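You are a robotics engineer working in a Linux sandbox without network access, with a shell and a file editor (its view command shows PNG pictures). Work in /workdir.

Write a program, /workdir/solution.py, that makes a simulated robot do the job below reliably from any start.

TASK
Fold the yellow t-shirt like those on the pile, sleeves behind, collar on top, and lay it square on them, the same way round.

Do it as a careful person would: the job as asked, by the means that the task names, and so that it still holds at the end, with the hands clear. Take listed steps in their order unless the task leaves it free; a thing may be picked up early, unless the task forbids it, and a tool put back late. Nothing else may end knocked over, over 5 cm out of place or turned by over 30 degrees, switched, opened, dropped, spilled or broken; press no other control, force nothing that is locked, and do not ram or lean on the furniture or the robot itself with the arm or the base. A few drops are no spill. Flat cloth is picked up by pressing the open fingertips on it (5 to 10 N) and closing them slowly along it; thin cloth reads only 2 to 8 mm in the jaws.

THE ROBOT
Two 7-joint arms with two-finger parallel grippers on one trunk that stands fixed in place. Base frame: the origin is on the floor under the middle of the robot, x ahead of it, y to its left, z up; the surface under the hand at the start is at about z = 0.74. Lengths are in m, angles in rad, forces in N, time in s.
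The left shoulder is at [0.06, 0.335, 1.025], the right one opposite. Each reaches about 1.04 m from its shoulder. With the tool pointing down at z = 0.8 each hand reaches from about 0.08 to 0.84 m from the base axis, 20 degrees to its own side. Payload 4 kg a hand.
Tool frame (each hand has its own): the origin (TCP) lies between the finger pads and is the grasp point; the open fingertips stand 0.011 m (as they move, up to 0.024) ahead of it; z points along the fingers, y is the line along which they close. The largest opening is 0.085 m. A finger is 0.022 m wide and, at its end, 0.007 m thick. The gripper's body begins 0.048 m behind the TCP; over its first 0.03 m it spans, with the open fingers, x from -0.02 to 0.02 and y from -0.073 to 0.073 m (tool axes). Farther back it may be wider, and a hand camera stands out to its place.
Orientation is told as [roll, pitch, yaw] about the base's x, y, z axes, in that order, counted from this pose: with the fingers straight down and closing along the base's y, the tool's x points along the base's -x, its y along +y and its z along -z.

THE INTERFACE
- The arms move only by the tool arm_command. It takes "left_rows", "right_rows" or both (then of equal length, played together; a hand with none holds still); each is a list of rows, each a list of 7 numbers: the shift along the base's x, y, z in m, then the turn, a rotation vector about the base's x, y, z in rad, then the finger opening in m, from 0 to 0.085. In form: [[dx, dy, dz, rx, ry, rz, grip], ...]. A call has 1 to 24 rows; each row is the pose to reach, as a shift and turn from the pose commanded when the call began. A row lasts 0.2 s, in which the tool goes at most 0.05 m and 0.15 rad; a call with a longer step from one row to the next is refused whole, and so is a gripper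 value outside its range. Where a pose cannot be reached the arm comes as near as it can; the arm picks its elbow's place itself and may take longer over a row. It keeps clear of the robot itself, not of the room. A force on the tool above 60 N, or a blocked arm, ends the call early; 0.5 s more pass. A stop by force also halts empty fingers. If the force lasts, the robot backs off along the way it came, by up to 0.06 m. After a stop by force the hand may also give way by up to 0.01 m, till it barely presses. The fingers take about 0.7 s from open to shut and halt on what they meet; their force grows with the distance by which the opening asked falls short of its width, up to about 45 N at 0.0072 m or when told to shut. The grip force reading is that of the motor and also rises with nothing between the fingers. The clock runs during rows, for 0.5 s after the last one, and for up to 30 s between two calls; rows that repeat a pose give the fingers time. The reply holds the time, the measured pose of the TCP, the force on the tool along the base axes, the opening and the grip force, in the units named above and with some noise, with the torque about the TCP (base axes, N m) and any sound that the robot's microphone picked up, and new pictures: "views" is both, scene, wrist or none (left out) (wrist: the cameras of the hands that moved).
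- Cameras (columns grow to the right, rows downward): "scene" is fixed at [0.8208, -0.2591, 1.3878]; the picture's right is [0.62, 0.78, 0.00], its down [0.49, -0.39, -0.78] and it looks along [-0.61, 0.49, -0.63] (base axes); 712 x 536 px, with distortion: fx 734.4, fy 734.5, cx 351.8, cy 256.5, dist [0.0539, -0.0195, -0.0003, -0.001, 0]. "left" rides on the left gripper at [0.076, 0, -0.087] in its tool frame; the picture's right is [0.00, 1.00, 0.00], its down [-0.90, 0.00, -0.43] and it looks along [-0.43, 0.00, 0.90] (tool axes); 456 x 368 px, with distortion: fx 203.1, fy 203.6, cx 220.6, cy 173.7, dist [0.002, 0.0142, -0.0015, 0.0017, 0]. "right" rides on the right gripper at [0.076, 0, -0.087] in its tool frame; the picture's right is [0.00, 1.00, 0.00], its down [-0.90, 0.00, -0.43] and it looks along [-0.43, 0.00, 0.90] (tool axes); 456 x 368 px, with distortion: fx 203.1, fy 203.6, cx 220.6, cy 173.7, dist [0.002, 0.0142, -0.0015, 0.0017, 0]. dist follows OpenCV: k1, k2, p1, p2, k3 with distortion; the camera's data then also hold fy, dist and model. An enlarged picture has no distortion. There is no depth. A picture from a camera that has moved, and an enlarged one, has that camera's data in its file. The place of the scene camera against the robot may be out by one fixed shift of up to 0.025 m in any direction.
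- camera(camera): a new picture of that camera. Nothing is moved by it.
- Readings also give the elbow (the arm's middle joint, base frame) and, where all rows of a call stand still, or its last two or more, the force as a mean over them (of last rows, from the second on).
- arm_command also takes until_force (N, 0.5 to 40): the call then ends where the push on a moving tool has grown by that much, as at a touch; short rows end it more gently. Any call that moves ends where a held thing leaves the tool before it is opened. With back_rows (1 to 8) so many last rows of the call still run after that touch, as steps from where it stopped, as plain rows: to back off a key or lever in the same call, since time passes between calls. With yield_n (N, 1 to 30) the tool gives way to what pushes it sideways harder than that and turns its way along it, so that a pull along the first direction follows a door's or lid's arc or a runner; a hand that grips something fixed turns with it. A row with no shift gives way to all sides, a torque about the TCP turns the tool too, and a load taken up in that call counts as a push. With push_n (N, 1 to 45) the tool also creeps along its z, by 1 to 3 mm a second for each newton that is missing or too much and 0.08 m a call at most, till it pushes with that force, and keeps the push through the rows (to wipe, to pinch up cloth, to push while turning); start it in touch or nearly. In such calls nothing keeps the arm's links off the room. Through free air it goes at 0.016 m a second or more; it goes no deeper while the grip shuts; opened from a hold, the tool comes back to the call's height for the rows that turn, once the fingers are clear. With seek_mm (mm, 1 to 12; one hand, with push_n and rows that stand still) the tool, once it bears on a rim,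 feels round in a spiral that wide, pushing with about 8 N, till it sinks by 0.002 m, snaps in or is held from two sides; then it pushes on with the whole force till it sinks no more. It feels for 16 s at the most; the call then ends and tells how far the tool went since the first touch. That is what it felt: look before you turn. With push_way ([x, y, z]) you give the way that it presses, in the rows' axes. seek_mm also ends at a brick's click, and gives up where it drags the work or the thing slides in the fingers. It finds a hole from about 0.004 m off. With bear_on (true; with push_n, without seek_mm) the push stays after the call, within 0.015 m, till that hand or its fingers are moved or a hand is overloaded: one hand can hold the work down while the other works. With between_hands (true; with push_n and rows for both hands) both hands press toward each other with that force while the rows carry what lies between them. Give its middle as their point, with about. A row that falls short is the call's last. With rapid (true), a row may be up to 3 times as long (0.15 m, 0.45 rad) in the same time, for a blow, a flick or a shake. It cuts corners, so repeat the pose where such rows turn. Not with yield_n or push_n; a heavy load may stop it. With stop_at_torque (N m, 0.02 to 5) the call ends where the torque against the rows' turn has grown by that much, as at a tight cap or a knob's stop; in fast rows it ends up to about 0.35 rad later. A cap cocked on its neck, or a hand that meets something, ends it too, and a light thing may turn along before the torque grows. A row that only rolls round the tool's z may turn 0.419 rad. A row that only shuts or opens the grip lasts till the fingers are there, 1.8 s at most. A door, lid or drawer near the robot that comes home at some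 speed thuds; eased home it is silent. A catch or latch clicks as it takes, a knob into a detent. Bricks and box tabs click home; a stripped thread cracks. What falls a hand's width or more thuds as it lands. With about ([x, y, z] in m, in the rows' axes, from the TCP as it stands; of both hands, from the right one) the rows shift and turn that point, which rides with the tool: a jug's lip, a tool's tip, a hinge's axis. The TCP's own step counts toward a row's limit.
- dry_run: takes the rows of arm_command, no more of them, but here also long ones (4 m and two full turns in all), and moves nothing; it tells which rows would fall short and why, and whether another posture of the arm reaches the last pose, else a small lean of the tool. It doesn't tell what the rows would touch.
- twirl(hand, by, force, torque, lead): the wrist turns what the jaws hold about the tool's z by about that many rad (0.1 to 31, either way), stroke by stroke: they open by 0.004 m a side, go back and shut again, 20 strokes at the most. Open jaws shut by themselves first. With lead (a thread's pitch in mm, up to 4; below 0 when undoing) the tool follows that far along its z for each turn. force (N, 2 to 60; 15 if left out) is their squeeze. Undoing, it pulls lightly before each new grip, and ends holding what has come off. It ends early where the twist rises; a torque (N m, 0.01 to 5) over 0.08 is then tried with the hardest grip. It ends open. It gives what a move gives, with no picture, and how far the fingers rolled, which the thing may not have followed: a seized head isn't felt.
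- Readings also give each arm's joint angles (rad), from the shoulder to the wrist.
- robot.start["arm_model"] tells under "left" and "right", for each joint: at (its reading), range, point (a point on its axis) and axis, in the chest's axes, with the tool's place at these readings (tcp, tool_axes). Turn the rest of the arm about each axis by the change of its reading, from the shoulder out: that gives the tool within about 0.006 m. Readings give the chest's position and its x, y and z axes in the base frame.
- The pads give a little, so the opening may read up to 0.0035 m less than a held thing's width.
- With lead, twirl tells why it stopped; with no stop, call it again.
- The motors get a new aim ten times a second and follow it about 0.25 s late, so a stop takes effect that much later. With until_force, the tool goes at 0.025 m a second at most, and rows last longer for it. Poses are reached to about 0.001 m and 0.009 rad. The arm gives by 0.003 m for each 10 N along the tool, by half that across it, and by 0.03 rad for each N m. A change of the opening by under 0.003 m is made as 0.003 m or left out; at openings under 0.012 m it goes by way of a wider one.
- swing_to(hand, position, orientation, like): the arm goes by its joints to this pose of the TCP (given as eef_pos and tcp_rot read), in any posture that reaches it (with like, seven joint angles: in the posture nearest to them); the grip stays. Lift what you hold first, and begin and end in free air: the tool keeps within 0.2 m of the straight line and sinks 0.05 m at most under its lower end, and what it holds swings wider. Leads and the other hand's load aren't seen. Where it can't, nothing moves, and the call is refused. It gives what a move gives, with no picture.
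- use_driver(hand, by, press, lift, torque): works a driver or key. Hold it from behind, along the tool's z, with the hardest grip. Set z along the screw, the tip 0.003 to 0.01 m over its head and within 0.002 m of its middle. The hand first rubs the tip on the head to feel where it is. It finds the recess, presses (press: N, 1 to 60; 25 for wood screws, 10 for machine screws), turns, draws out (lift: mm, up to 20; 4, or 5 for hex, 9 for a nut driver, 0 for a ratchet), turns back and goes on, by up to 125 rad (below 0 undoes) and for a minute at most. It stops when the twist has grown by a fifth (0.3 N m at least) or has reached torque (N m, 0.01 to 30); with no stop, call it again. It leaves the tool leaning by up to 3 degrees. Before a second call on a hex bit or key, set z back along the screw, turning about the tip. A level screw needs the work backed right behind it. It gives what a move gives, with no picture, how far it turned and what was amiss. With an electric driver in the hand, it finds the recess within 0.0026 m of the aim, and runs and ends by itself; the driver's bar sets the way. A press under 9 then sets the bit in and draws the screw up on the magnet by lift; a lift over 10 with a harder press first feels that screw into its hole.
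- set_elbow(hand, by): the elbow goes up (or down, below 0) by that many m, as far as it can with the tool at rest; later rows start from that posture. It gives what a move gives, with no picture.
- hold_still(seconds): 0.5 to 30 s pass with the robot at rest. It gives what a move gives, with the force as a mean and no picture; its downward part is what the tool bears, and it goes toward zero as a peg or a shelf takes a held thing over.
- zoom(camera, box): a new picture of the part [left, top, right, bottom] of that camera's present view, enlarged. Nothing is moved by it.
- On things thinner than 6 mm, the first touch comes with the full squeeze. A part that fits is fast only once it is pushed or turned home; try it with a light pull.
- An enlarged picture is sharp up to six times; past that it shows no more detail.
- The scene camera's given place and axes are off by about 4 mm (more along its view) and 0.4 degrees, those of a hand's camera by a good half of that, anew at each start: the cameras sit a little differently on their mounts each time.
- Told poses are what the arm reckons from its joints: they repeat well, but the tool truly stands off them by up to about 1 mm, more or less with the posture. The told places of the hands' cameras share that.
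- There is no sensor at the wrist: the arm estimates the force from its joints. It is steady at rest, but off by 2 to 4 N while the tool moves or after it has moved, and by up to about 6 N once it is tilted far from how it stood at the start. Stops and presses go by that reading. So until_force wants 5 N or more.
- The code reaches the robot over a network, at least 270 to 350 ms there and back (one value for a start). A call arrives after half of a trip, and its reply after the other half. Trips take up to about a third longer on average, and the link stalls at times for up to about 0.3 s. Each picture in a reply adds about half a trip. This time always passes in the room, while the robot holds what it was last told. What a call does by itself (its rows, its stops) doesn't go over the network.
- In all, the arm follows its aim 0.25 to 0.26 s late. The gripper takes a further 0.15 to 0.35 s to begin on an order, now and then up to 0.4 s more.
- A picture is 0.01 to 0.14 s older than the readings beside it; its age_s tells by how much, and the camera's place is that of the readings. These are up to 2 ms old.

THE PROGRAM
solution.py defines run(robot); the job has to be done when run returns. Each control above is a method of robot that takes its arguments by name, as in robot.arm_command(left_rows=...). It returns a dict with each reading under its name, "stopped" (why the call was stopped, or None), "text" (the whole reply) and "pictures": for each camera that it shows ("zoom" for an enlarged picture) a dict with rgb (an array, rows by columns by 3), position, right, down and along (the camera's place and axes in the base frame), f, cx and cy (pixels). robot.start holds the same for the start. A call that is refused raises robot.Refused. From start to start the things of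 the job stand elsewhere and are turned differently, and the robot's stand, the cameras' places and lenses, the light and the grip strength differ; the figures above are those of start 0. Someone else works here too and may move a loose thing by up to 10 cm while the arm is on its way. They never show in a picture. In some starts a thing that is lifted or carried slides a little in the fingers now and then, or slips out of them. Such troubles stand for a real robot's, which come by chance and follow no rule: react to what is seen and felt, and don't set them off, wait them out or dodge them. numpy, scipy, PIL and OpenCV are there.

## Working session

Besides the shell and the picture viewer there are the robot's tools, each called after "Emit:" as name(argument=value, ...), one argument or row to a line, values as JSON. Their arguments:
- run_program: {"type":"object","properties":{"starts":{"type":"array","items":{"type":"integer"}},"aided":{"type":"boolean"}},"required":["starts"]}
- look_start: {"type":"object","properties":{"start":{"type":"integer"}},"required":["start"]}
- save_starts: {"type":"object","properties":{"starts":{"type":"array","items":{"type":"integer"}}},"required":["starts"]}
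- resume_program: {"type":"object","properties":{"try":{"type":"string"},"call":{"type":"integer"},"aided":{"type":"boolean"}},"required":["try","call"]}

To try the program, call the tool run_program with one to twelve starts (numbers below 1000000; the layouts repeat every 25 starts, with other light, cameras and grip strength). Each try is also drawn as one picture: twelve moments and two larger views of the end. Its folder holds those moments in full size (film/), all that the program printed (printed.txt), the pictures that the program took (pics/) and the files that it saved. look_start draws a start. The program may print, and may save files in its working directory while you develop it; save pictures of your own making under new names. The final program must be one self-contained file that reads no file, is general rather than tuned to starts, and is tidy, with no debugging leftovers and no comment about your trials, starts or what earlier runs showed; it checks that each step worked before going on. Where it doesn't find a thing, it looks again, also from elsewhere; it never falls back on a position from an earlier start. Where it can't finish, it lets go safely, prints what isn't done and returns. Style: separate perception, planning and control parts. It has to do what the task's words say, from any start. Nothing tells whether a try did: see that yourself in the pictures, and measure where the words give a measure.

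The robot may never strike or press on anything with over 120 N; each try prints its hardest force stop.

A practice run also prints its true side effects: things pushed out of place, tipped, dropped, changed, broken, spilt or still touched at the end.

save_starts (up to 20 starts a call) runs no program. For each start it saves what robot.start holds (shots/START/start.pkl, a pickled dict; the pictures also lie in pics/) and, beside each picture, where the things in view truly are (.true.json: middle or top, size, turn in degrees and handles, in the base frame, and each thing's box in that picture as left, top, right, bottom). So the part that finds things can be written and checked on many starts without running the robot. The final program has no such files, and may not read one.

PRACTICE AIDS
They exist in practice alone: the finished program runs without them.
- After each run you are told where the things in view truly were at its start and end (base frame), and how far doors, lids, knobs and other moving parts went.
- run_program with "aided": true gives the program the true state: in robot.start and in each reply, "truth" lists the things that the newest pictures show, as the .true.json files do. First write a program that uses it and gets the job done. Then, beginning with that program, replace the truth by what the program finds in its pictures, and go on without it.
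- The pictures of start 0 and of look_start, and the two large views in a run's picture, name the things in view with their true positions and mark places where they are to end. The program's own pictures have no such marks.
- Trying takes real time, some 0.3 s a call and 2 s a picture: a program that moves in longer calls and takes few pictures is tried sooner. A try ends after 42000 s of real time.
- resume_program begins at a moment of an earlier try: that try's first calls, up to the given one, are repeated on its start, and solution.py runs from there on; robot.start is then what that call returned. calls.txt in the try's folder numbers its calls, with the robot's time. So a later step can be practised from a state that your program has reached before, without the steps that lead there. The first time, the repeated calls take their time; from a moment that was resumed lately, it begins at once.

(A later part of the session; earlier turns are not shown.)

```bash
cd /workdir && cat src/e_job.py; cat mk.sh mkfinal.py
```

```text
class Job:
    """The steps of the job, each checked by a look before the next one."""

    def __init__(self, robot):
        self.arms = Arms(robot)
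        self.site = Site(0.0, 0.3, 0.83)
        self.table = self.pile = self.home = self.outline = self.pictures = self.misfolded = None
        self.top = TABLE_Z + 0.04
        self.doubted = self.laid = False
        self.undone = 'the shirt is not spread out'

    # ---- looking

    def parked(self, hand):
        return {hand: viewing(hand, [0.42, SIDE[hand] * max(0.35, SIDE[hand] * self.site.y + 0.42)], 1.15)}

    def survey(self):
        """Find the table, the pile and the loose shirt."""
        pictures = []
        for x, left, right in ((0.5, 0.25, -0.4), (0.42, 0.0, -0.65), (0.6, 0.5, -0.15)):
            views = {'left': viewing('left', [x, left], tilt=15), 'right': viewing('right', [x, right], tilt=15)}
            for hand in HANDS if self.arms.pose('right')[1] < left - 0.45 else HANDS[::-1]:
                self.arms.swing(hand, views[hand])
            pictures += [self.arms.photo(hand) for hand in HANDS]
            self.table = find_table(pictures)
            patches = sorted(outlines(cloth_mask(pictures, TABLE_Z + 0.025)), key=lambda patch: -fit_box(patch, (1, 0)).fill)
            if self.table and len(patches) > 1:
                for k, patch in enumerate(patches):
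                    if self.find_pile(fit_box(patch, (1, 0))):
                        self.outline = max(patches[:k] + patches[k + 1:], key=area)
                        self.site = work_site(self.table, self.pile.frame)
                        self.arms.farthest = self.table.front + TABLE_DEPTH - 0.03
                        note('table', self.table, self.site)
                        return
        raise Stuck('the pile and the shirt were not found')

    def find_pile(self, box):
        """Whether a patch is the pile: square, with a collar on top. If so, note which way it lies and feel its height."""
        self.pile = box
        outline, box, close_up = self.look_at_pile()
        boxes = [fit_box(outline, axis) for axis in (box.frame.axis, box.frame.left, -box.frame.axis, -box.frame.left)]
        clarity = [find_collar(close_up, self.level(), far_edge(box)).clarity for box in boxes]
        self.pile = boxes[int(np.argmax(clarity))]
        note('pile', np.array(clarity), self.pile.frame.origin, self.pile.frame.heading, *self.pile[1:])
        if max(clarity) < 1.6 or self.pile.fill < 0.8:
            return False
        self.top = self.feel_top()
        return True

    def feel_top(self):
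        middle = self.pile.frame.origin
        return TABLE_Z + 0.002 + self.arms.touch('right', pinching('right', middle, TABLE_Z, bearing('right', middle)), 0.09, 5)

    def level(self):
        """The height at which the pile shows its outline."""
        return self.top + (0.014 if self.laid else -0.004)

    def look_at_pile(self):
        """Look at the pile with the right hand's camera; gives its outline, its box and a close picture."""
        note('stage', 'pile')
        frame, z = self.pile.frame, self.level()
        out = direction(0.5 * bearing('right', frame.origin))
        for height in (1.12, 1.25):
            self.arms.go({**self.parked('left'), 'right': viewing('right', frame.origin - 0.08 * out, height, 24, heading(out))})
            picture = self.arms.photo('right')
            patches = [patch for patch in outlines(cloth_mask([picture], z)) if distance(centre(patch), frame.origin) < 0.2]
            if patches:
                outline = min(patches, key=lambda patch: distance(centre(patch), frame.origin))
                box = fit_box(outline, frame.axis)
                if distance(box.frame.origin, frame.origin) < 0.04 or height > 1.2:
                    return outline, box, self.arms.close_up('right', picture, [at(xy, z) for xy in corners(box.frame, 0.27, 0.27)])
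                frame = box.frame
        raise Stuck('the pile is not in sight')

    def locate_pile(self):
        self.pile = self.pile._replace(frame=self.look_at_pile()[1].frame)

    def seek(self, middle, z=TABLE_Z + 0.005):
        """Look for the shirt beside the pile with both hands' cameras, around a point and then from farther apart."""
        apart = 0.17
        for _ in range(3):
            self.arms.go({hand: viewing(hand, [np.clip(middle[0] - 0.07, 0.42, 0.62), middle[1] + SIDE[hand] * apart]) for hand in HANDS})
            self.pictures = {hand: self.arms.photo(hand) for hand in HANDS}
            note('zoom')
            off_pile = (abs(self.pile.frame.local(GRID)) > (self.pile.length / 2 + 0.03, self.pile.width / 2 + 0.03)).any(-1)
            patches = outlines(cloth_mask(self.pictures.values(), z) & off_pile)
            apart = 0.17 if patches else apart + 0.12
            if patches:
                self.outline = max(patches, key=area)
                cut = cut_off(self.outline, self.pictures.values(), z)
                note('cut', len(cut))
                if len(cut) < 5:
                    break
                middle = (centre(self.outline) + cut.mean(0)) / 2
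        return bool(patches)

    def look(self, middle=None, z=TABLE_Z + 0.005):
        """Take the shirt's outline anew, around where it was unless told otherwise."""
        if self.arms.state['clock'] > TIME_LIMIT:
            raise Stuck('the tries are used up')
        if not self.seek(centre(self.outline) if middle is None else middle, z):
            raise Stuck('the shirt is not in sight')

    def collar_at(self, edge, z):
        """The front neckline at an edge of the shirt, from close pictures at the place of the last look."""
        region = [at(xy, z) for xy in corners(Frame(edge.point(-0.05, 0), edge.axis), 0.18, 0.24)]
        collar = max((find_collar(self.arms.close_up(hand, picture, region), z, edge) for hand, picture in self.pictures.items()),
                     key=lambda collar: collar.clarity)
        note('collar', collar.clarity, edge.local(collar.point))
        return collar

    # ---- taking hold

    def hover(self, grips, height=0.10, in_turn=False):
        """Bring the hands over their grips; gives their pictures."""
        note('stage', 'hover')
        note('grips', *grips.values())
        for hands in [[hand] for hand in grips] if in_turn else [grips]:
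            self.arms.move({hand: raised(hand, grips[hand], height) for hand in hands})
        return {hand: self.arms.photo(hand) for hand in grips}

    def pinch(self, grips, least=2.5):
        if self.arms.pinch(grips, centre(self.outline), least):
            return True
        self.arms.let_go(grips)
        return False

    def take(self, grips, least=2.5, in_turn=False):
        """Pinch the shirt if it still lies as it was seen; False, with the hands empty, if it is not held."""
        pictures = self.hover(grips, in_turn=in_turn)
        self.doubted = not self.doubted and any(has_moved(pictures[hand], self.outline, fingertips(grips[hand])[:2]) for hand in grips)
        return not self.doubted and self.pinch(grips, least)

    def take_side(self, shirt, same, grips):
        """Take a side of the shirt, for which the other hand reaches across behind the hand of that side."""
        other = OTHER[same]
        self.arms.move({other: holding(other, shirt.frame.point(0.13, SIDE[other] * 0.12), 0.92, SIDE[same] * 40, 27, 0.022)})
        return self.take(grips, in_turn=True)

    def uncross(self, shirt, hand):
        self.arms.move({hand: holding(hand, shirt.frame.point(0.12, SIDE[hand] * 0.2), 0.95, 0, 20, 0.05)})

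    def set_down(self):
        """Lay whatever the hands still hold on the work site, and open them."""
        hands = self.arms.shut()
        holders = [hand for hand in hands if self.arms.holds(hand)]
        if hands:
            height = max(1.1, *(self.arms.pose(hand)[2] for hand in hands))
            high, low = abreast([self.site.near + 0.25, self.site.y], 0.12, height), abreast([self.site.near + 0.1, self.site.y], 0.12, 0.79)
            self.arms.move({hand: raised(hand, self.arms.pose(hand), height - self.arms.pose(hand)[2]) for hand in hands}, high)
            self.arms.move({hand: low[hand] for hand in holders or hands})
            self.arms.let_go(hands)

    # ---- spreading out

    def hang_out(self):
        """Lift the shirt by one pinch, from the table or off the pile, shake its folds out and trail it down across the site."""
        site = self.site
        note('stage', 'heap')
        if not self.laid and self.seek([site.near + 0.2, site.y]):
            hand, grip = outer_grip(self.outline)
        elif self.laid or self.feel_top() > self.top + 0.005:
            self.outline = corners(self.pile.frame, self.pile.length, self.pile.width)
            shoulder = self.pile.frame.point(0.055, -0.055)
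            hand, grip = 'right', pinching('right', shoulder, self.top + 0.016, bearing('right', shoulder), 0, 0.045)
        else:
            raise Stuck('the shirt is not in sight')
        self.laid = False
        self.arms.go(self.parked(OTHER[hand]))
        self.hover({hand: grip})
        if not self.pinch({hand: grip}):
            raise Spoiled('the shirt could not be taken')
        self.arms.carry({hand: moved(hand, grip, [0, 0, 0.45], 0.0)}, {hand: holding(hand, [site.near + 0.3, site.y - SIDE[hand] * 0.1], 1.33, 0, 20)})
        self.arms.shake()
        self.arms.carry({hand: holding(hand, [site.near + 0.05, site.y + SIDE[hand] * 0.22], 0.77, 0)})
        self.arms.let_go([hand])

    def open_out(self, ways):
        """Take the shirt's ends in two directions, stretch it between them and trail it down toward the robot."""
        arms, site = self.arms, self.site
        grips = {hand: end_grip(hand, self.outline, ways[hand]) for hand in HANDS}
        for hand, picture in self.hover(grips, 0.13).items():
            edge = np.vstack([np.zeros((0, 2)), *outlines(cloth_mask([picture], TABLE_Z + 0.005), 0.002)])
            edge = edge[np.linalg.norm(edge - tip(self.outline, ways[hand], 0), axis=1) < 0.035]
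            if len(edge) < 10:
                return False
            grips[hand] = end_grip(hand, edge, ways[hand])
        if not self.pinch(grips):
            return False
        top = [site.near + 0.40, site.y]
        middle = (np.mean([grip[:2] for grip in grips.values()], axis=0) + top) / 2
        arms.carry({hand: shifted(grip, [0, 0, 0.06], 0.0) for hand, grip in grips.items()},
                   {hand: holding(hand, middle + [0, 0.145 * side], 1.0, 35 * side) for hand, side in SIDE.items()},
                   abreast(top, 0.14, 1.26, 15))
        half = arms.pull_taut(top, 1.26, 0.26)
        arms.carry(abreast(top, half, 1.15, 9), abreast([site.near + 0.04, site.y], half, 0.78), abreast([site.near, site.y], half - 0.012, 0.765))
        arms.let_go(HANDS)
        return True

    def spread_by_hem(self, hem):
        """Let the shirt hang from the corners of its hem and trail it down, collar first, away from the robot."""
        arms, site = self.arms, self.site
        grips = hem_grips(hem)
        if not self.take(grips):
            return False
        top = [0.50, site.y]
        arms.carry({hand: shifted(grip, [0, -0.015 * SIDE[hand], 0.06], 0.0) for hand, grip in grips.items()},
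                   abreast(top, distance(hem.left, hem.right) / 2 - 0.045, 1.27, 15))
        half = arms.pull_taut(top, 1.27, HEM_WIDTH / 2 + 0.02)
        start = max(site.hem - SHIRT_LENGTH - 0.16, 0.21)
        neck = site.hem - SHIRT_LENGTH - 0.02
        stations = ((start, 1.25), (start + 0.21, 1.08), (neck + 0.30, 1.02), (site.hem - 0.07, 0.795))
        arms.carry(*(abreast([x, site.y], half, z, np.clip(60 * (z - 1.0), 0, 15)) for x, z in stations),
                   {**abreast([site.hem - 0.015, site.y], half, 0.752), 'step': 0.03})
        arms.let_go(HANDS, (0.02, 0))
        return True

    def turn_over(self, shirt):
        plan = plan_turning_over(shirt, self.site)
        if self.take_side(shirt, 'left', plan.grips):
            self.arms.carry(*plan.path)
            self.arms.let_go(HANDS, (0, -0.02))
        self.uncross(shirt, 'right')

    def open_heap(self, middle, slant=None):
        """Open a heap by its ends, at a slant to its length; with no slant, a bundle by its sleeves."""
        for _ in range(3):
            note('stage', 'heap')
            self.look(middle)
            if self.open_out(SLEEVE_WAYS if slant is None else end_ways(self.outline, slant)):
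                return

    def unfold(self, outline, frame):
        """Shake a badly folded shirt out by its collar; False if it could not be taken."""
        plan = plan_unfolding(outline, frame, (self.top if self.laid else TABLE_Z) + 0.003, self.site)
        self.outline = outline
        self.hover(plan.grips)
        if not self.pinch(plan.grips):
            return False
        self.laid = False
        self.arms.carry(*plan.path)
        self.arms.shake()
        self.arms.carry(*plan.release)
        self.arms.let_go(HANDS)
        return True

    def spread_out(self):
        """Bring the opened shirt to lie flat on its front with the hem away from the robot, by its hem and its sleeves in turn."""
        site = self.site
        by_hem = 0
        for _ in range(8):
            note('stage', 'spread' if by_hem else 'opened')
            self.look([site.hem - 0.25 if by_hem else site.near + 0.2, site.y])
            hem = find_hem(self.outline, 0)
            shirt = hem and measure_shirt(self.outline, -hem.inward)
            note('shirt', *((hem.flaw, shirt.frame.heading, shirt.length, shirt.width, area(self.outline), lies_flat(shirt)) if hem else ()))
            if hem and lies_flat(shirt) and abs(shirt.frame.heading) < 12 and abs(shirt.frame.origin[1] - site.y) < 0.06:
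                if self.collar_at(Frame(shirt.frame.origin, -shirt.frame.axis), TABLE_Z + 0.005).clarity < CLEAR_COLLAR:
                    return shirt
                self.turn_over(shirt)
                by_hem = 0
            elif hem and by_hem < (2 if hem.flaw < 0.022 and shirt.length > SHIRT_LENGTH - 0.03 else 1):
                by_hem += self.spread_by_hem(hem)
            elif area(self.outline) < 0.55 * SHIRT_LENGTH * HEM_WIDTH:
                break
            elif self.open_out(SLEEVE_WAYS):
                by_hem = 0
        raise Spoiled('the shirt does not lie flat')

    # ---- folding

    def pat(self, hands, points, z):
        """Press puffed cloth down at some points with the flat of the fingers."""
        for xy in points:
            hand, pose = patting(hands, xy, z)
            note('pat', hand, pose)
            if hand:
                self.arms.go(self.parked(OTHER[hand]))
                self.arms.unwind(hand)
                self.arms.touch(hand, pose, 0.05, 8)
                hands = [hand]

    def fold_side(self, shirt, same):
        """Fold one side, with its sleeve, onto the back; gives the shirt with its frame on the middle of the strip to be."""
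        side, half = SIDE[same], self.pile.width / 2
        for _ in range(3):
            plan = plan_side_fold(shirt, same, half)
            if plan.grips and self.take_side(shirt, same, plan.grips):
                self.arms.deliver(*plan.path)
                self.arms.smooth_open(plan.release, TABLE_Z + 0.003, 0.06)
            self.uncross(shirt, OTHER[same])
            note('stage', 'side' if same == 'left' else 'strip')
            self.look()
            shirt = recentred(measure_shirt(self.outline, shirt.frame.axis), half)
            offsets = flanks(shirt, side) - half
            note('flanks', offsets, shirt.length, shirt.width)
            if offsets.min() < -0.036 or shirt.length < SHIRT_LENGTH - 0.04:
                break
            if offsets.max() < 0.035:
                return shirt
        raise Spoiled(f'the {same} side is not folded straight')

    def fold_in_half(self, strip):
        """Flatten the sleeves and fold the collar end over onto the hem; gives the folded shirt's box."""
        self.pat(HANDS, [strip.frame.point(0.13, v) for v in (0.045, -0.045)], TABLE_Z + 0.004)
        for _ in range(3):
            note('stage', 'strip2')
            self.look()
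            strip = measure_shirt(self.outline, strip.frame.axis)
            plan = plan_half_fold(strip)
            if self.take(plan.grips):
                break
        else:
            raise Spoiled('the shoulders could not be taken')
        self.arms.deliver(*plan.path)
        self.arms.let_go(HANDS, 0.045 * strip.frame.axis, 0.0)
        note('stage', 'folded')
        self.look(strip.frame.point(0.7 * strip.length, 0), TABLE_Z + 0.01)
        packet = fit_box(self.outline, strip.frame.axis)
        self.judge(self.outline, packet, self.collar_at(far_edge(packet), TABLE_Z + 0.015))
        return packet

    def judge(self, outline, box, collar):
        """Have a badly folded or laid shirt done again; if it is too late for that, give its fault."""
        fault = fault_of(outline, box, collar, self.pile)
        if self.laid and overhang(outline, self.pile) > 0.034:
            fault = 'it does not lie square on the pile'
        if fault and self.arms.state['clock'] < LAST_ATTEMPT:
            frame = Frame(box.frame.point(0, box.frame.local(collar.point)[1]), box.frame.axis)
            self.misfolded = (outline, frame) if collar.clarity > CLEAR_COLLAR else None
            raise Spoiled(fault)
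        return fault

    # ---- laying on the pile

    def push(self, ways):
        """Push with the right hand along some waypoints; False if it did not get to their start."""
        if not self.arms.go({'right': raised('right', ways[0]['right'], 0.13)}):
            return False
        self.arms.move(*ways)
        self.arms.move({'right': raised('right', self.arms.pose('right'), 0.15)})
        return True

    def slide_pile(self, target, near_enough):
        """Push the pile along the table, looking after each push, until it is near enough to a target."""
        for _ in range(4):
            push = distance(target, self.pile.frame.origin) > near_enough and next_push(self.pile, target)
            if not push:
                break
            note('push', push[0][2]['right'], push[1].frame.origin - self.pile.frame.origin)
            ways, pushed = push
            if self.push(ways):
                self.pile = pushed
            self.locate_pile()

    def bring_pile_in_reach(self):
        self.locate_pile()
        if not in_reach(self.pile.frame, 0.015):
            self.home = self.pile.frame.origin if self.home is None else self.home
            place = place_in_reach(self.pile, self.table, self.outline)
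            if place is not None:
                self.slide_pile(place, 0.02)
        if not in_reach(self.pile.frame, 0.04):
            raise Stuck('the pile cannot be brought within reach of both hands')

    def put_pile_back(self):
        if self.home is not None:
            self.slide_pile(self.home, 0.025)

    def clear_site(self):
        if self.pile.frame.origin[1] > self.site.y - 0.39:
            self.put_pile_back()

    def look_at_laid(self):
        """The outline, the box and the collar of the shirt on top of the pile."""
        outline, box, close_up = self.look_at_pile()
        note('laid', self.pile.frame.local(box.frame.origin), box.frame.heading - self.pile.frame.heading, overhang(outline, self.pile))
        return outline, box, find_collar(close_up, self.level(), far_edge(box))

    def lay(self, packet):
        """Carry the folded shirt onto the pile; gives the fault that it is left with, if any."""
        for _ in range(3):
            self.bring_pile_in_reach()
            plan = plan_laying(self.outline, packet, self.pile, self.top)
            if self.take(plan.grips, 4.5):
                break
            self.look(z=TABLE_Z + 0.01)
            packet = fit_box(self.outline, packet.frame.axis)
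        else:
            raise Spoiled('the folded shirt could not be taken')
        note('stage', 'lifted')
        self.arms.carry(*plan.path[:4])
        self.arms.deliver(*plan.path[4:])
        self.laid = True
        if not self.arms.move(*plan.release):
            self.arms.let_go(HANDS)
        note('rename', 'laid')
        return self.judge(*self.square_up())

    def square_up(self):
        """Push in the sides of the laid shirt where they hang over; gives the last look at it."""
        sight = self.look_at_laid()
        for _ in range(2):
            ways = squaring_push(sight[0], self.pile, self.top)
            if not ways or not self.push(ways):
                break
            note('rename', 'nudged')
            sight = self.look_at_laid()
        return sight

    def finish(self):
        """Pat the laid shirt down and put the pile back; gives the fault that a last look shows, if any."""
        self.pat(['right'], [self.pile.frame.point(-0.02, v) for v in (0.045, -0.045)], self.top + 0.006)
        note('rename', 'back')
        self.put_pile_back()
        note('rename', 'patted')
        if self.home is not None and distance(self.home, self.pile.frame.origin) > 0.045:
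            return 'the pile is not back in its place'
        return fault_of(*self.look_at_laid(), self.pile)

    # ---- the whole job

    def start_over(self):
        self.set_down()
        misfolded, self.misfolded = self.misfolded, None
        unfolded = misfolded and self.unfold(*misfolded)
        if not unfolded:
            self.hang_out()
        self.clear_site()
        self.open_heap([self.site.near + 0.2, self.site.y], None if unfolded else 0)

    def attempt(self, first):
        self.undone = 'the shirt is not spread out'
        if first:
            self.open_heap(None, -33)
        else:
            self.start_over()
        shirt = self.spread_out()
        self.undone = 'the shirt is not folded'
        for hand in HANDS:
            shirt = self.fold_side(shirt, hand)
        packet = self.fold_in_half(shirt)
        self.undone = 'the folded shirt does not lie neatly on the pile'
        faults = [self.lay(packet), self.finish()]
        if any(faults):
            raise Stuck(faults[0] or faults[1])

    def run(self):
        self.survey()
        for k in range(6):
            try:
                return self.attempt(k == 0)
            except Spoiled as reason:
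                print(f'Attempt {k + 1} failed: {reason}.')
                if self.arms.state['clock'] > LAST_ATTEMPT:
                    break
        raise Stuck('the tries are used up')

    def give_up(self):
        """Let go, and put the pile back where it stood."""
        self.set_down()
        with suppress(Stuck):
            self.put_pile_back()


def run(robot):
    job = Job(robot)
    try:
        job.run()
    except (Stuck, robot.Refused) as reason:
        print(f'Not done: {job.undone}, as {reason}.')
        job.give_up()
    job.arms.go({**job.parked('left'), **job.parked('right')})
cd /workdir; f=""; for n in "$@"; do f="$f dev/$n.py"; done; cat src/a_base.py src/b_see.py src/c_plan.py src/d_arms.py src/e_job.py $f > solution.py
"""the final program: the sources without their logging lines"""
import re,sys
t=''.join(open(f'/workdir/src/{n}.py').read() for n in ('a_base','b_see','c_plan','d_arms','e_job'))
t=re.sub(r"^ *note\(.*\)\n","",t,flags=re.M).replace('def note(*a): pass\n','')
assert 'note(' not in t
open(sys.argv[1] if len(sys.argv)>1 else '/workdir/solution.py','w').write(t)
```

```bash
cd /workdir && sed -n 218,262p src/c_plan.py; ls; ls runs | tail -5; cat mock.py | head -80
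```

```text
    turn, tilt = level_angles(hand, [at(spot, TABLE_Z)], frame.heading + turn, tilt)
    closing = Frame(spot, side * across(direction(turn)))
    ahead, aside = closing.local(outline).T
    spot = closing.point(ahead[abs(aside) < 0.008].max(initial=0) - 0.003 - bite / 2, 0)
    return spot, pinching(hand, spot, TABLE_Z, turn, tilt, bite)


def plan_laying(outline, packet, pile, top):
    """Lift the folded shirt by its far corners, set its fold on the pile's near edge, lay the rest down and stroke the corners out."""
    source, target = packet.frame, pile.frame
    wishes = {'left': (np.clip(bearing('left', target.point(0.095, 0.08)) - target.heading, -70, -35), 48), 'right': (70, 45)}
    places, grips = {}, {}
    for hand in HANDS:
        spot, grips[hand] = corner_grip(hand, outline, source, *wishes[hand])
        places[hand] = source.local(spot)
    start = np.mean([place[0] for place in places.values()])
    hang = start + packet.length / 2
    near = -pile.length / 2 - 0.012
    end = near + hang

    def point(frame, hand, along, rise=0.0):
        """Where a hand holds the shirt; what it has gripped farther out than the other, it holds higher as the shirt rises."""
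        upright, ahead = min(rise / hang, 1), places[hand][0] - start
        aside = places[hand][1] - 0.006 * SIDE[hand] - 0.0025 + 0.00025 * frame.heading
        return frame.point(along + (1 - upright) * ahead, aside), rise + upright * (ahead - 0.0035 * SIDE[hand])
    strokes = {hand: [point(target, hand, end)[0] + length * direction(target.heading + 45 * SIDE[hand]) for length in (0, 0.048)] for hand in HANDS}
    before = {hand: (grip[3], tilt_of(grip)) for hand, grip in grips.items()}
    after = {hand: level_angles(hand, [at(xy, top + 0.01) for xy in strokes[hand]], turn - source.heading + target.heading, tilt, 3)
             for hand, (turn, tilt) in before.items()}

    def both(frame, z, angles, along, rise):
        points = {hand: point(frame, hand, along, rise) for hand in HANDS}
        return {hand: holding(hand, xy, z + height, *angles[hand]) for hand, (xy, height) in points.items()}

    def stroking(k, opening, **more):
        return {**more, **{hand: pinching(hand, strokes[hand][k], top + 0.01, *after[hand], opening) for hand in HANDS}}
    lifting = [both(source, TABLE_Z, before, start - back, rise) for back, rise in ((0.015, 0.05), (0.08, 0.15), (0.17, top - TABLE_Z + hang + 0.05))]
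    landing = [{'step': 0.035, **both(target, top, after, along, rise)}
               for along, rise in ((near + 0.003, hang + 0.04), (near, hang + 0.005), (end - hang / 2, hang * 0.58), (end - 0.02, 0.045))]
    release = [stroking(0, 0.02, rows=2), stroking(0, 0.038, rows=5), stroking(1, 0.038, step=0.015)]
    return Plan(grips, [*lifting, *landing, stroking(0, 0.0, rows=3)], release + [{hand: raised(hand, release[-1][hand], 0.11) for hand in HANDS}])


def collar_grips(outline, frame, z):
    """Shallow pinches that take only the top layer of a folded shirt, beside its collar."""
ca.py
cg.py
cl.py
cl2.py
ct.py
cv.py
dev
fa.py
fv.py
gv.py
hf.py
hm.py
hv.py
lg.py
lp.py
lt.py
m.py
mk.sh
mkfinal.py
mock.py
old
ov.py
pics
pr.py
ps.py
pv.py
qs.py
runs
rv.py
sf.py
sg.py
sh.py
shots
sl.py
solution.py
src
st.py
start0
sv.py
th.py
tmp
tools_montage.py
tt.py
util.py
029_start1116
029_start1117
029_start1118
029_start1119
029_start1122
"""Kinematics-free stand-in for the robot: checks row limits; cameras draw ideal stage outlines."""
import pickle,json,sys,numpy as np,copy,cv2,os
from scipy.spatial.transform import Rotation as Rot
import solution as S
D=np.diag([-1.,1,-1])
BODY=[(.02,.02),(0,.055),(.04,.155),(.10,.243),(.2,.2),(.19,.172),(.48,.175)]
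def sym(h): return np.array(h+[(u,-v) for u,v in h[::-1]])
class Mock:
    class Refused(Exception): pass
    def __init__(s,i):
        st=pickle.load(open(f'/workdir/shots/{i}/start.pkl','rb'))
        if 'pictures' not in st: st['pictures']={c:st.pop(c) for c in ('scene','left','right')}
        st['truth']=json.load(open(f'/workdir/shots/{i}/pics/000_left.true.json'))['things']
        s.start=st; s.st=copy.copy(st); s.i=i; s.shuts=0
        (s.heap,(_,s.front,s.left)),=[(k,v) for k,v in S.IDS.items() if v[0]==i]
        s.pile=PILES.get(i,(0.55,s.left-0.85,10)); s.last=None; s.pile0=s.pile
    def arm_command(s,left_rows=None,right_rows=None,views='none',rapid=False,until_force=None,**o):
        st=copy.copy(s.st); n=0
        if S.LAST.get('push') is not None: s.pile=(*(np.array(s.pile[:2])+S.LAST.pop('push')[1]),s.pile[2])
        for h,rows in (('left',left_rows),('right',right_rows)):
            if not rows: continue
            r=np.array([[0]*7]+rows); n=len(rows); assert n<=24
            k=3 if rapid else 1
            assert np.linalg.norm(np.diff(r[:,:3],axis=0),axis=1).max()<=0.05*k+1e-9,'step'
            Q=Rot.from_rotvec(r[:,3:6]); assert (Q[1:]*Q[:-1].inv()).magnitude().max()<=(0.15*k if r[:,:5].any() else 0.419)+1e-9,'turn'
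            assert r[:,6].min()>=0 and r[:,6].max()<=0.085
            if until_force: r=r*(0.3 if left_rows and right_rows else 0.545)
            st[h+'_eef_pos']=np.round(np.array(st[h+'_eef_pos'])+r[-1,:3],4).tolist()
            st[h+'_tcp_rot']=(Q[-1]*Rot.from_euler('xyz',st[h+'_tcp_rot'])).as_euler('xyz').tolist()
            st[h+'_opening']=max(r[-1,6],0.004); st[h+'_wrist_force']=[0,0,8.0*(st[h+'_eef_pos'][2]<0.82)]
        st['clock']=round(st['clock']+0.2*n+0.9,1); st['text']=''; st['stopped']=None; s.st=st; return st
    def swing_to(s,hand,position,orientation,like=None):
        st=copy.copy(s.st); st[hand+'_eef_pos']=np.round(position,3).tolist(); st[hand+'_tcp_rot']=orientation; st['text']=''; s.st=st; return st
    def hold_still(s,seconds): return s.st
    def dry_run(s,**k): return {**s.st,"text":""}
    def shape(s):
        stage=S.note.__self__.stage
        y=float(np.clip(0,max(s.pile0[1]+0.42,s.left-0.5),s.left-0.28)); xh=np.clip(0.83,s.front+0.52,s.front+0.64)
        if stage=='opened' and s.st['clock']>150: stage='spread'
        if stage in('survey','heap'): return np.array([[.11*np.cos(a)+.03*np.sin(a),.12*np.sin(a)] for a in np.arange(0,6.28,.3)])+s.heap
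        if stage=='hover': return s.prev
        if stage=='opened' and 0: return (sym([(0,.2),(.12,.175),(.33,.175)])*-1)+[max(s.front,.235)+.5,y]
        if stage=='lifted': return s.prev
        if stage=='opened': return sym([(0,.2),(.12,.175),(.33,.175)])+[max(s.front,.235)+.05,y]
        if stage in('spread','freed'): return sym(BODY)+[xh-.48,y]
        if stage=='side': return np.vstack([[(.02,.02),(0,.055),(.025,.105),(.48,.105)],sym(BODY)[len(BODY):]])+[xh-.48,y]
        if stage.startswith('strip'): return sym([(.02,.02),(0,.055),(.025,.105),(.48,.105)])+[xh-.48,y]
        if stage=='pile' and s.st['clock']<60: return s.prev
        if stage in("folded","swept","pile","pushed"): return sym([(0,.105),(.23,.105)])+[xh-.23,y]
        return np.zeros((3,2))
    def camera(s,camera):
        if camera=='scene': return s.st
        p=dict(s.start['pictures'][camera]); R=Rot.from_euler('xyz',s.st[camera+'_tcp_rot']).as_matrix()@D
        p.update(position=np.array(s.st[camera+'_eef_pos'])+R@[.076,0,-.087],right=R@[0,1,0],down=R@[-.902,0,-.431],along=R@[-.431,0,.902]); p.pop('dist',0)
        im=np.full((368,456,3),140,'u1'); F=S.Frame(s.pile[:2],S.direction(s.pile[2]))
        s.prev=s.shape()
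        for poly,z,c in ((np.array([[s.front,s.left],[s.front+.7,s.left],[s.front+.7,s.left-1.2],[s.front,s.left-1.2]]),.74,(90,120,170)),(s.shape(),.745,(220,190,40)),(np.array([F.point(a*.115,b*.105) for a,b in((1,1),(1,-1),(-1,-1),(-1,1))]),.777,(220,190,40))):
            u,v,_=S.project(p,np.c_[poly,np.full(len(poly),z)]); cv2.fillPoly(im,[np.clip(np.c_[u,v],-9e3,9e3).astype('i4')],c)
        def U(F,z):
            t=np.linspace(-1,1,30); P=np.array([[*F.point(-0.07+0.06*abs(a)**2.2,0.058*a),z] for a in t]); u,v,_=S.project(p,P)
            cv2.polylines(im,[np.clip(np.c_[u,v]*16,-9e4,9e4).astype('i4')],False,(150,130,20),1,cv2.LINE_AA,4)
        U(S.Frame(F.point(.115,0),F.axis),.777)
        if len(s.prev)==4 and abs(np.ptp(s.prev[:,0])-.23)<.01: U(S.Frame([s.prev[:,0].max(),s.prev[:,1].mean()],[1,0]),.755)
        im=np.clip(im+np.random.normal(0,3,im.shape[:2])[...,None],0,255).astype('u1')
        p['rgb']=im; s.last=p; return {**s.st,'pictures':{camera:p}}
    def zoom(s,camera,box): return {**s.st,'pictures':{'zoom':s.camera(camera)['pictures'][camera]}}
PILES={8:(.39,-.535,5),21:(.39,-.58,-3),0:(.51,-.395,21),1:(.52,-.7,2),2:(.43,-.615,-15),3:(.497,-.83,-10),5:(.68,-.14,-7),6:(.64,-.655,2),7:(.54,-.655,13),9:(.49,-.725,-2),10:(.417,-.588,30),11:(.46,-.655,10),12:(.68,-.57,-4),13:(.52,-.745,29),15:(.527,-.616,15),16:(.66,-.67,-30),18:(.625,-.685,26),19:(.555,-.69,28),20:(.565,-.583,-10),22:(.656,-.55,3),23:(.592,-.526,26),24:(.57,-.505,0)}
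if __name__=='__main__':
    os.chdir('/workdir/tmp')
    for i in sys.argv[1:]:
        m=Mock(int(i)); S.run(m); print(' clock',m.st['clock']); os.system(f'cp log.txt mock{i}.txt')
```

```bash
cd /workdir && sed -n 280,320p src/c_plan.py; cat dev/rec.py dev/plain.py; ls runs/029_start1113 runs/029_start1113/pics | head -100
```

```text
def patting(hands, xy, z):
    """The hand and the pose that lay the fingers flattest over a point."""
    for tilt, turn, hand in product((75, 69, 63, 57, 51, 45, 36, 27), (0, -25, 25, -50, 50), hands):
        way = direction(bearing(hand, xy) + turn)
        tips = at(xy + 0.035 * way, z + 0.011)
        wrist = tips - (HAND + FINGERTIP) * pointing(tilt * way)
        if distance(wrist + [0, 0, 0.08], SHOULDER[hand]) > 0.32 and not any(strain(hand, tips + [0, 0, rise], tilt * way) for rise in (0, 0.08)):
            return hand, np.array([*tips - FINGERTIP * pointing(tilt * way), heading(way), *tilt * way, 0.04])
    return None, None


def push_poses(contact, normal, shift, z=TABLE_Z, wished=21):
    """Waypoints in which the right hand's open fingers, side by side, push a side of something at height z; or None."""
    ahead = abs(wrap(heading(normal) - bearing('right', contact + shift / 2))) < 90
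    turn = unwrapped('right', contact, heading(normal if ahead else -normal))
    tilts = sorted(range(6, 49, 3), key=lambda tilt: abs(tilt - wished)) if ahead else range(-6, 37, 3)
    start, end = contact - 0.045 * normal, contact + shift - 0.011 * normal
    ways = []
    for xy, rise, step in ((start, 0.05, 0.047), (start, 0.006, 0.025), (contact - 0.02 * normal, 0.006, 0.047),
                           (end, 0.006, 0.02), (end - 0.03 * normal, 0.01, 0.047)):
        tilt = next((tilt for tilt in tilts if not strain('right', at(xy, z + 0.015), tilt * direction(turn))), None)
        if tilt is None:
            return None
        lean = tilt * direction(turn)
        tips = at(xy, z + rise + 0.011 * abs(np.sin(np.radians(tilt))))
        ways.append({'right': np.array([*tips - 0.011 * pointing(lean), turn, *lean, 0.085]), 'step': step})
    return ways


def squaring_push(outline, pile, top):
    """Waypoints that push in the side of a laid shirt which hangs well over the pile's edge; or None."""
    u, v = pile.frame.local(outline).T
    side = np.sign(v[np.argmax(abs(v))])
    excess = side * v - pile.width / 2
    note('excess', v.max() - pile.width / 2, -v.min() - pile.width / 2)
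    if not 0.016 < excess.max() < 0.06:
        return None
    contact = pile.frame.point(np.clip(u[excess > excess.max() - 0.008].mean(), -0.045, 0.045), side * abs(v).max())
    normal = -side * pile.frame.left

# ---- practice harness (not part of the final program)
import time as _time, pickle as _pickle, traceback as _tb
LAST={}; SHOW=True
class Recorder:
    def __init__(s,robot):
        s._r=robot; s.start=robot.start; s.Refused=robot.Refused; s.t0=_time.time(); s.n=0; s.calls=[]
        s.f=open('log.txt','w'); s.truth=robot.start.get('truth'); s.clock=0; s.stage='survey'
    def note(s,*a):
        if a[0]=='zoom':
            s.zoom(camera='left', box=[150, 5, 410, 215]); s.zoom(camera='right', box=[30, 5, 290, 215]); return
        if a[0]=='rename': s.rename=a[1]; return
        if a[0]=='stage':
            if a[1]=='pile' and getattr(s,'__dict__').get('rename'): a=('stage',s.rename)
            s.stage=a[1]
        if a[0] in('fault','laid','packet','empty','flanks') and SHOW: print(' '.join(str(np.round(x,3).tolist()) if isinstance(x,(np.ndarray,float)) else str(x) for x in a) if a[0]!='flanks' else f'fl {a[1].min():.3f} {a[1].max():.3f}',end='; ')
        LAST[a[0]]=a[1:]
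        s.f.write('## '+' '.join(str(np.round(x,3).tolist()) if isinstance(x,(np.ndarray,float)) else str(x) for x in a)+'\n'); s.f.flush()
    def shirt(s):
        return next((t for t in s.truth or [] if t['name']=='yellow t-shirt'),None)
    def __getattr__(s,name):
        def call(**k):
            r=getattr(s._r,name)(**k); s.n+=1
            if r.get('truth') and any(t['name']=='yellow t-shirt' for t in r['truth']): s.truth=r['truth']
            s.clock=r.get('clock',s.clock)
            s.calls.append((name,k,{a:b for a,b in r.items() if a!='pictures'},_time.time()-s.t0,s.stage))
            o={a:(len(b) if a.endswith('rows') else b) for a,b in k.items() if a!='views'}
            s.f.write(f"{s.n} [{_time.time()-s.t0:.0f}s {r.get('clock')}] {name} {o}\n")
            if name not in ('camera','zoom','dry_run'):
                for h in ('left','right'):
                    s.f.write(f"   {h[0]} {r[h+'_eef_pos']} {np.round(np.degrees(r[h+'_tcp_rot'])).astype(int).tolist()} F{r[h+'_wrist_force']} o{r[h+'_opening']} {r[h+'_gripper_force']} q{np.round(r[h+'_joint angles'],1).tolist()}\n")
            if name not in ('camera','zoom'):
                for l in r['text'].split('\n'):
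                    if not l.startswith(('left_','right_','clock','chest')) and 'joints allow' not in l: s.f.write('   ! '+l+'\n')
            t=s.shirt()
            if t and name=='camera': s.f.write(f"   T {t.get('own_corners')} n{t.get('neck')} open{t.get('lies_open')} top{t.get('top_z')}\n")
            s.f.flush()
            return r
        return call
_run=run
def run(robot):
    global note
    rec=Recorder(robot); note=rec.note
    try: choose(rec); _run(rec)
    except End: pass
    except Exception:
        rec.f.write(_tb.format_exc()); print(_tb.format_exc()[-400:])
    rec.f.close(); _pickle.dump(rec.calls,open('calls.pkl','wb'))
def choose(rec): pass
class End(BaseException): pass
runs/029_start1113:
calls.pkl
calls.txt
film
film.png
log.txt
pics
printed.txt
solution.py

runs/029_start1113/pics:
000_left.json
000_left.png
000_right.json
000_right.png
000_scene.json
000_scene.png
005_left.json
005_left.png
006_right.json
006_right.png
008_right.json
008_right.png
009_zoom.json
009_zoom.png
016_left.json
016_left.png
017_right.json
017_right.png
018_zoom.json
018_zoom.png
019_zoom.json
019_zoom.png
022_left.json
022_left.png
023_right.json
023_right.png
035_left.json
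035_left.png
036_right.json
036_right.png
037_zoom.json
037_zoom.png
038_zoom.json
038_zoom.png
041_left.json
041_left.png
042_right.json
042_right.png
055_left.json
055_left.png
056_right.json
056_right.png
057_zoom.json
057_zoom.png
058_zoom.json
058_zoom.png
059_zoom.json
059_zoom.png
060_zoom.json
060_zoom.png
066_left.json
066_left.png
067_right.json
067_right.png
077_left.json
077_left.png
078_right.json
078_right.png
079_zoom.json
079_zoom.png
080_zoom.json
080_zoom.png
086_right.json
086_right.png
087_left.json
087_left.png
098_left.json
098_left.png
099_right.json
099_right.png
100_zoom.json
100_zoom.png
101_zoom.json
101_zoom.png
120_left.json
120_left.png
121_right.json
121_right.png
122_zoom.json
122_zoom.png
123_zoom.json
123_zoom.png
125_left.json
125_left.png
127_right.json
127_right.png
137_left.json
137_left.png
138_right.json
```

```bash
cd /workdir && for d in runs/028_* runs/029_*; do echo -n "$d: "; grep '^## shirt' $d/log.txt | awk '{printf "%s/%s ", $3,$7}'; echo; done
```

```text
runs/028_start1000: 0.016/0.109 0.024/0.159 
runs/028_start1003: 0.017/0.107 0.01/0.166 
runs/028_start1006: 0.014/0.11 0.016/0.16 
runs/028_start1008: 0.016/0.108 0.022/0.164 
runs/028_start1009: 0.013/0.108 0.011/0.164 
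runs/028_start1010: 0.019/0.111 0.014/0.167 
runs/028_start1011: 0.016/0.109 0.013/0.169 
runs/028_start1014: 0.019/0.111 0.015/0.167 
runs/028_start1015: 0.021/0.112 0.016/0.166 
runs/028_start1020: 0.015/0.107 0.017/0.165 
runs/028_start1021: 0.014/0.111 0.02/0.167 
runs/028_start1023: 0.019/0.111 0.023/0.165 0.022/0.085 0.035/0.158 0.006/0.135 0.013/0.167 
runs/029_start1101: 0.016/0.109 0.014/0.164 
runs/029_start1102: 0.017/0.111 0.026/0.16 
runs/029_start1104: 0.016/0.113 0.012/0.169 
runs/029_start1105: 0.016/0.109 0.015/0.16 0.03/0.167 0.028/0.126 0.026/0.136 0.019/0.151 0.032/0.136 0.011/0.15 0.019/0.161 
runs/029_start1107: 0.021/0.112 0.021/0.168 
runs/029_start1112: 0.017/0.112 0.022/0.168 0.005/0.134 0.006/0.158 0.015/0.159 
runs/029_start1113: 0.021/0.108 0.015/0.166 0.027/0.129 0.026/0.17 0.028/0.066 0.036/0.049 
runs/029_start1116: 0.019/0.108 0.019/0.16 
runs/029_start1117: 0.015/0.11 0.016/0.167 
runs/029_start1118: 0.016/0.111 0.015/0.166 
runs/029_start1119: 0.015/0.113 0.011/0.174 0.029/0.13 0.017/0.167 
runs/029_start1122: 0.017/0.111 0.015/0.169 
```

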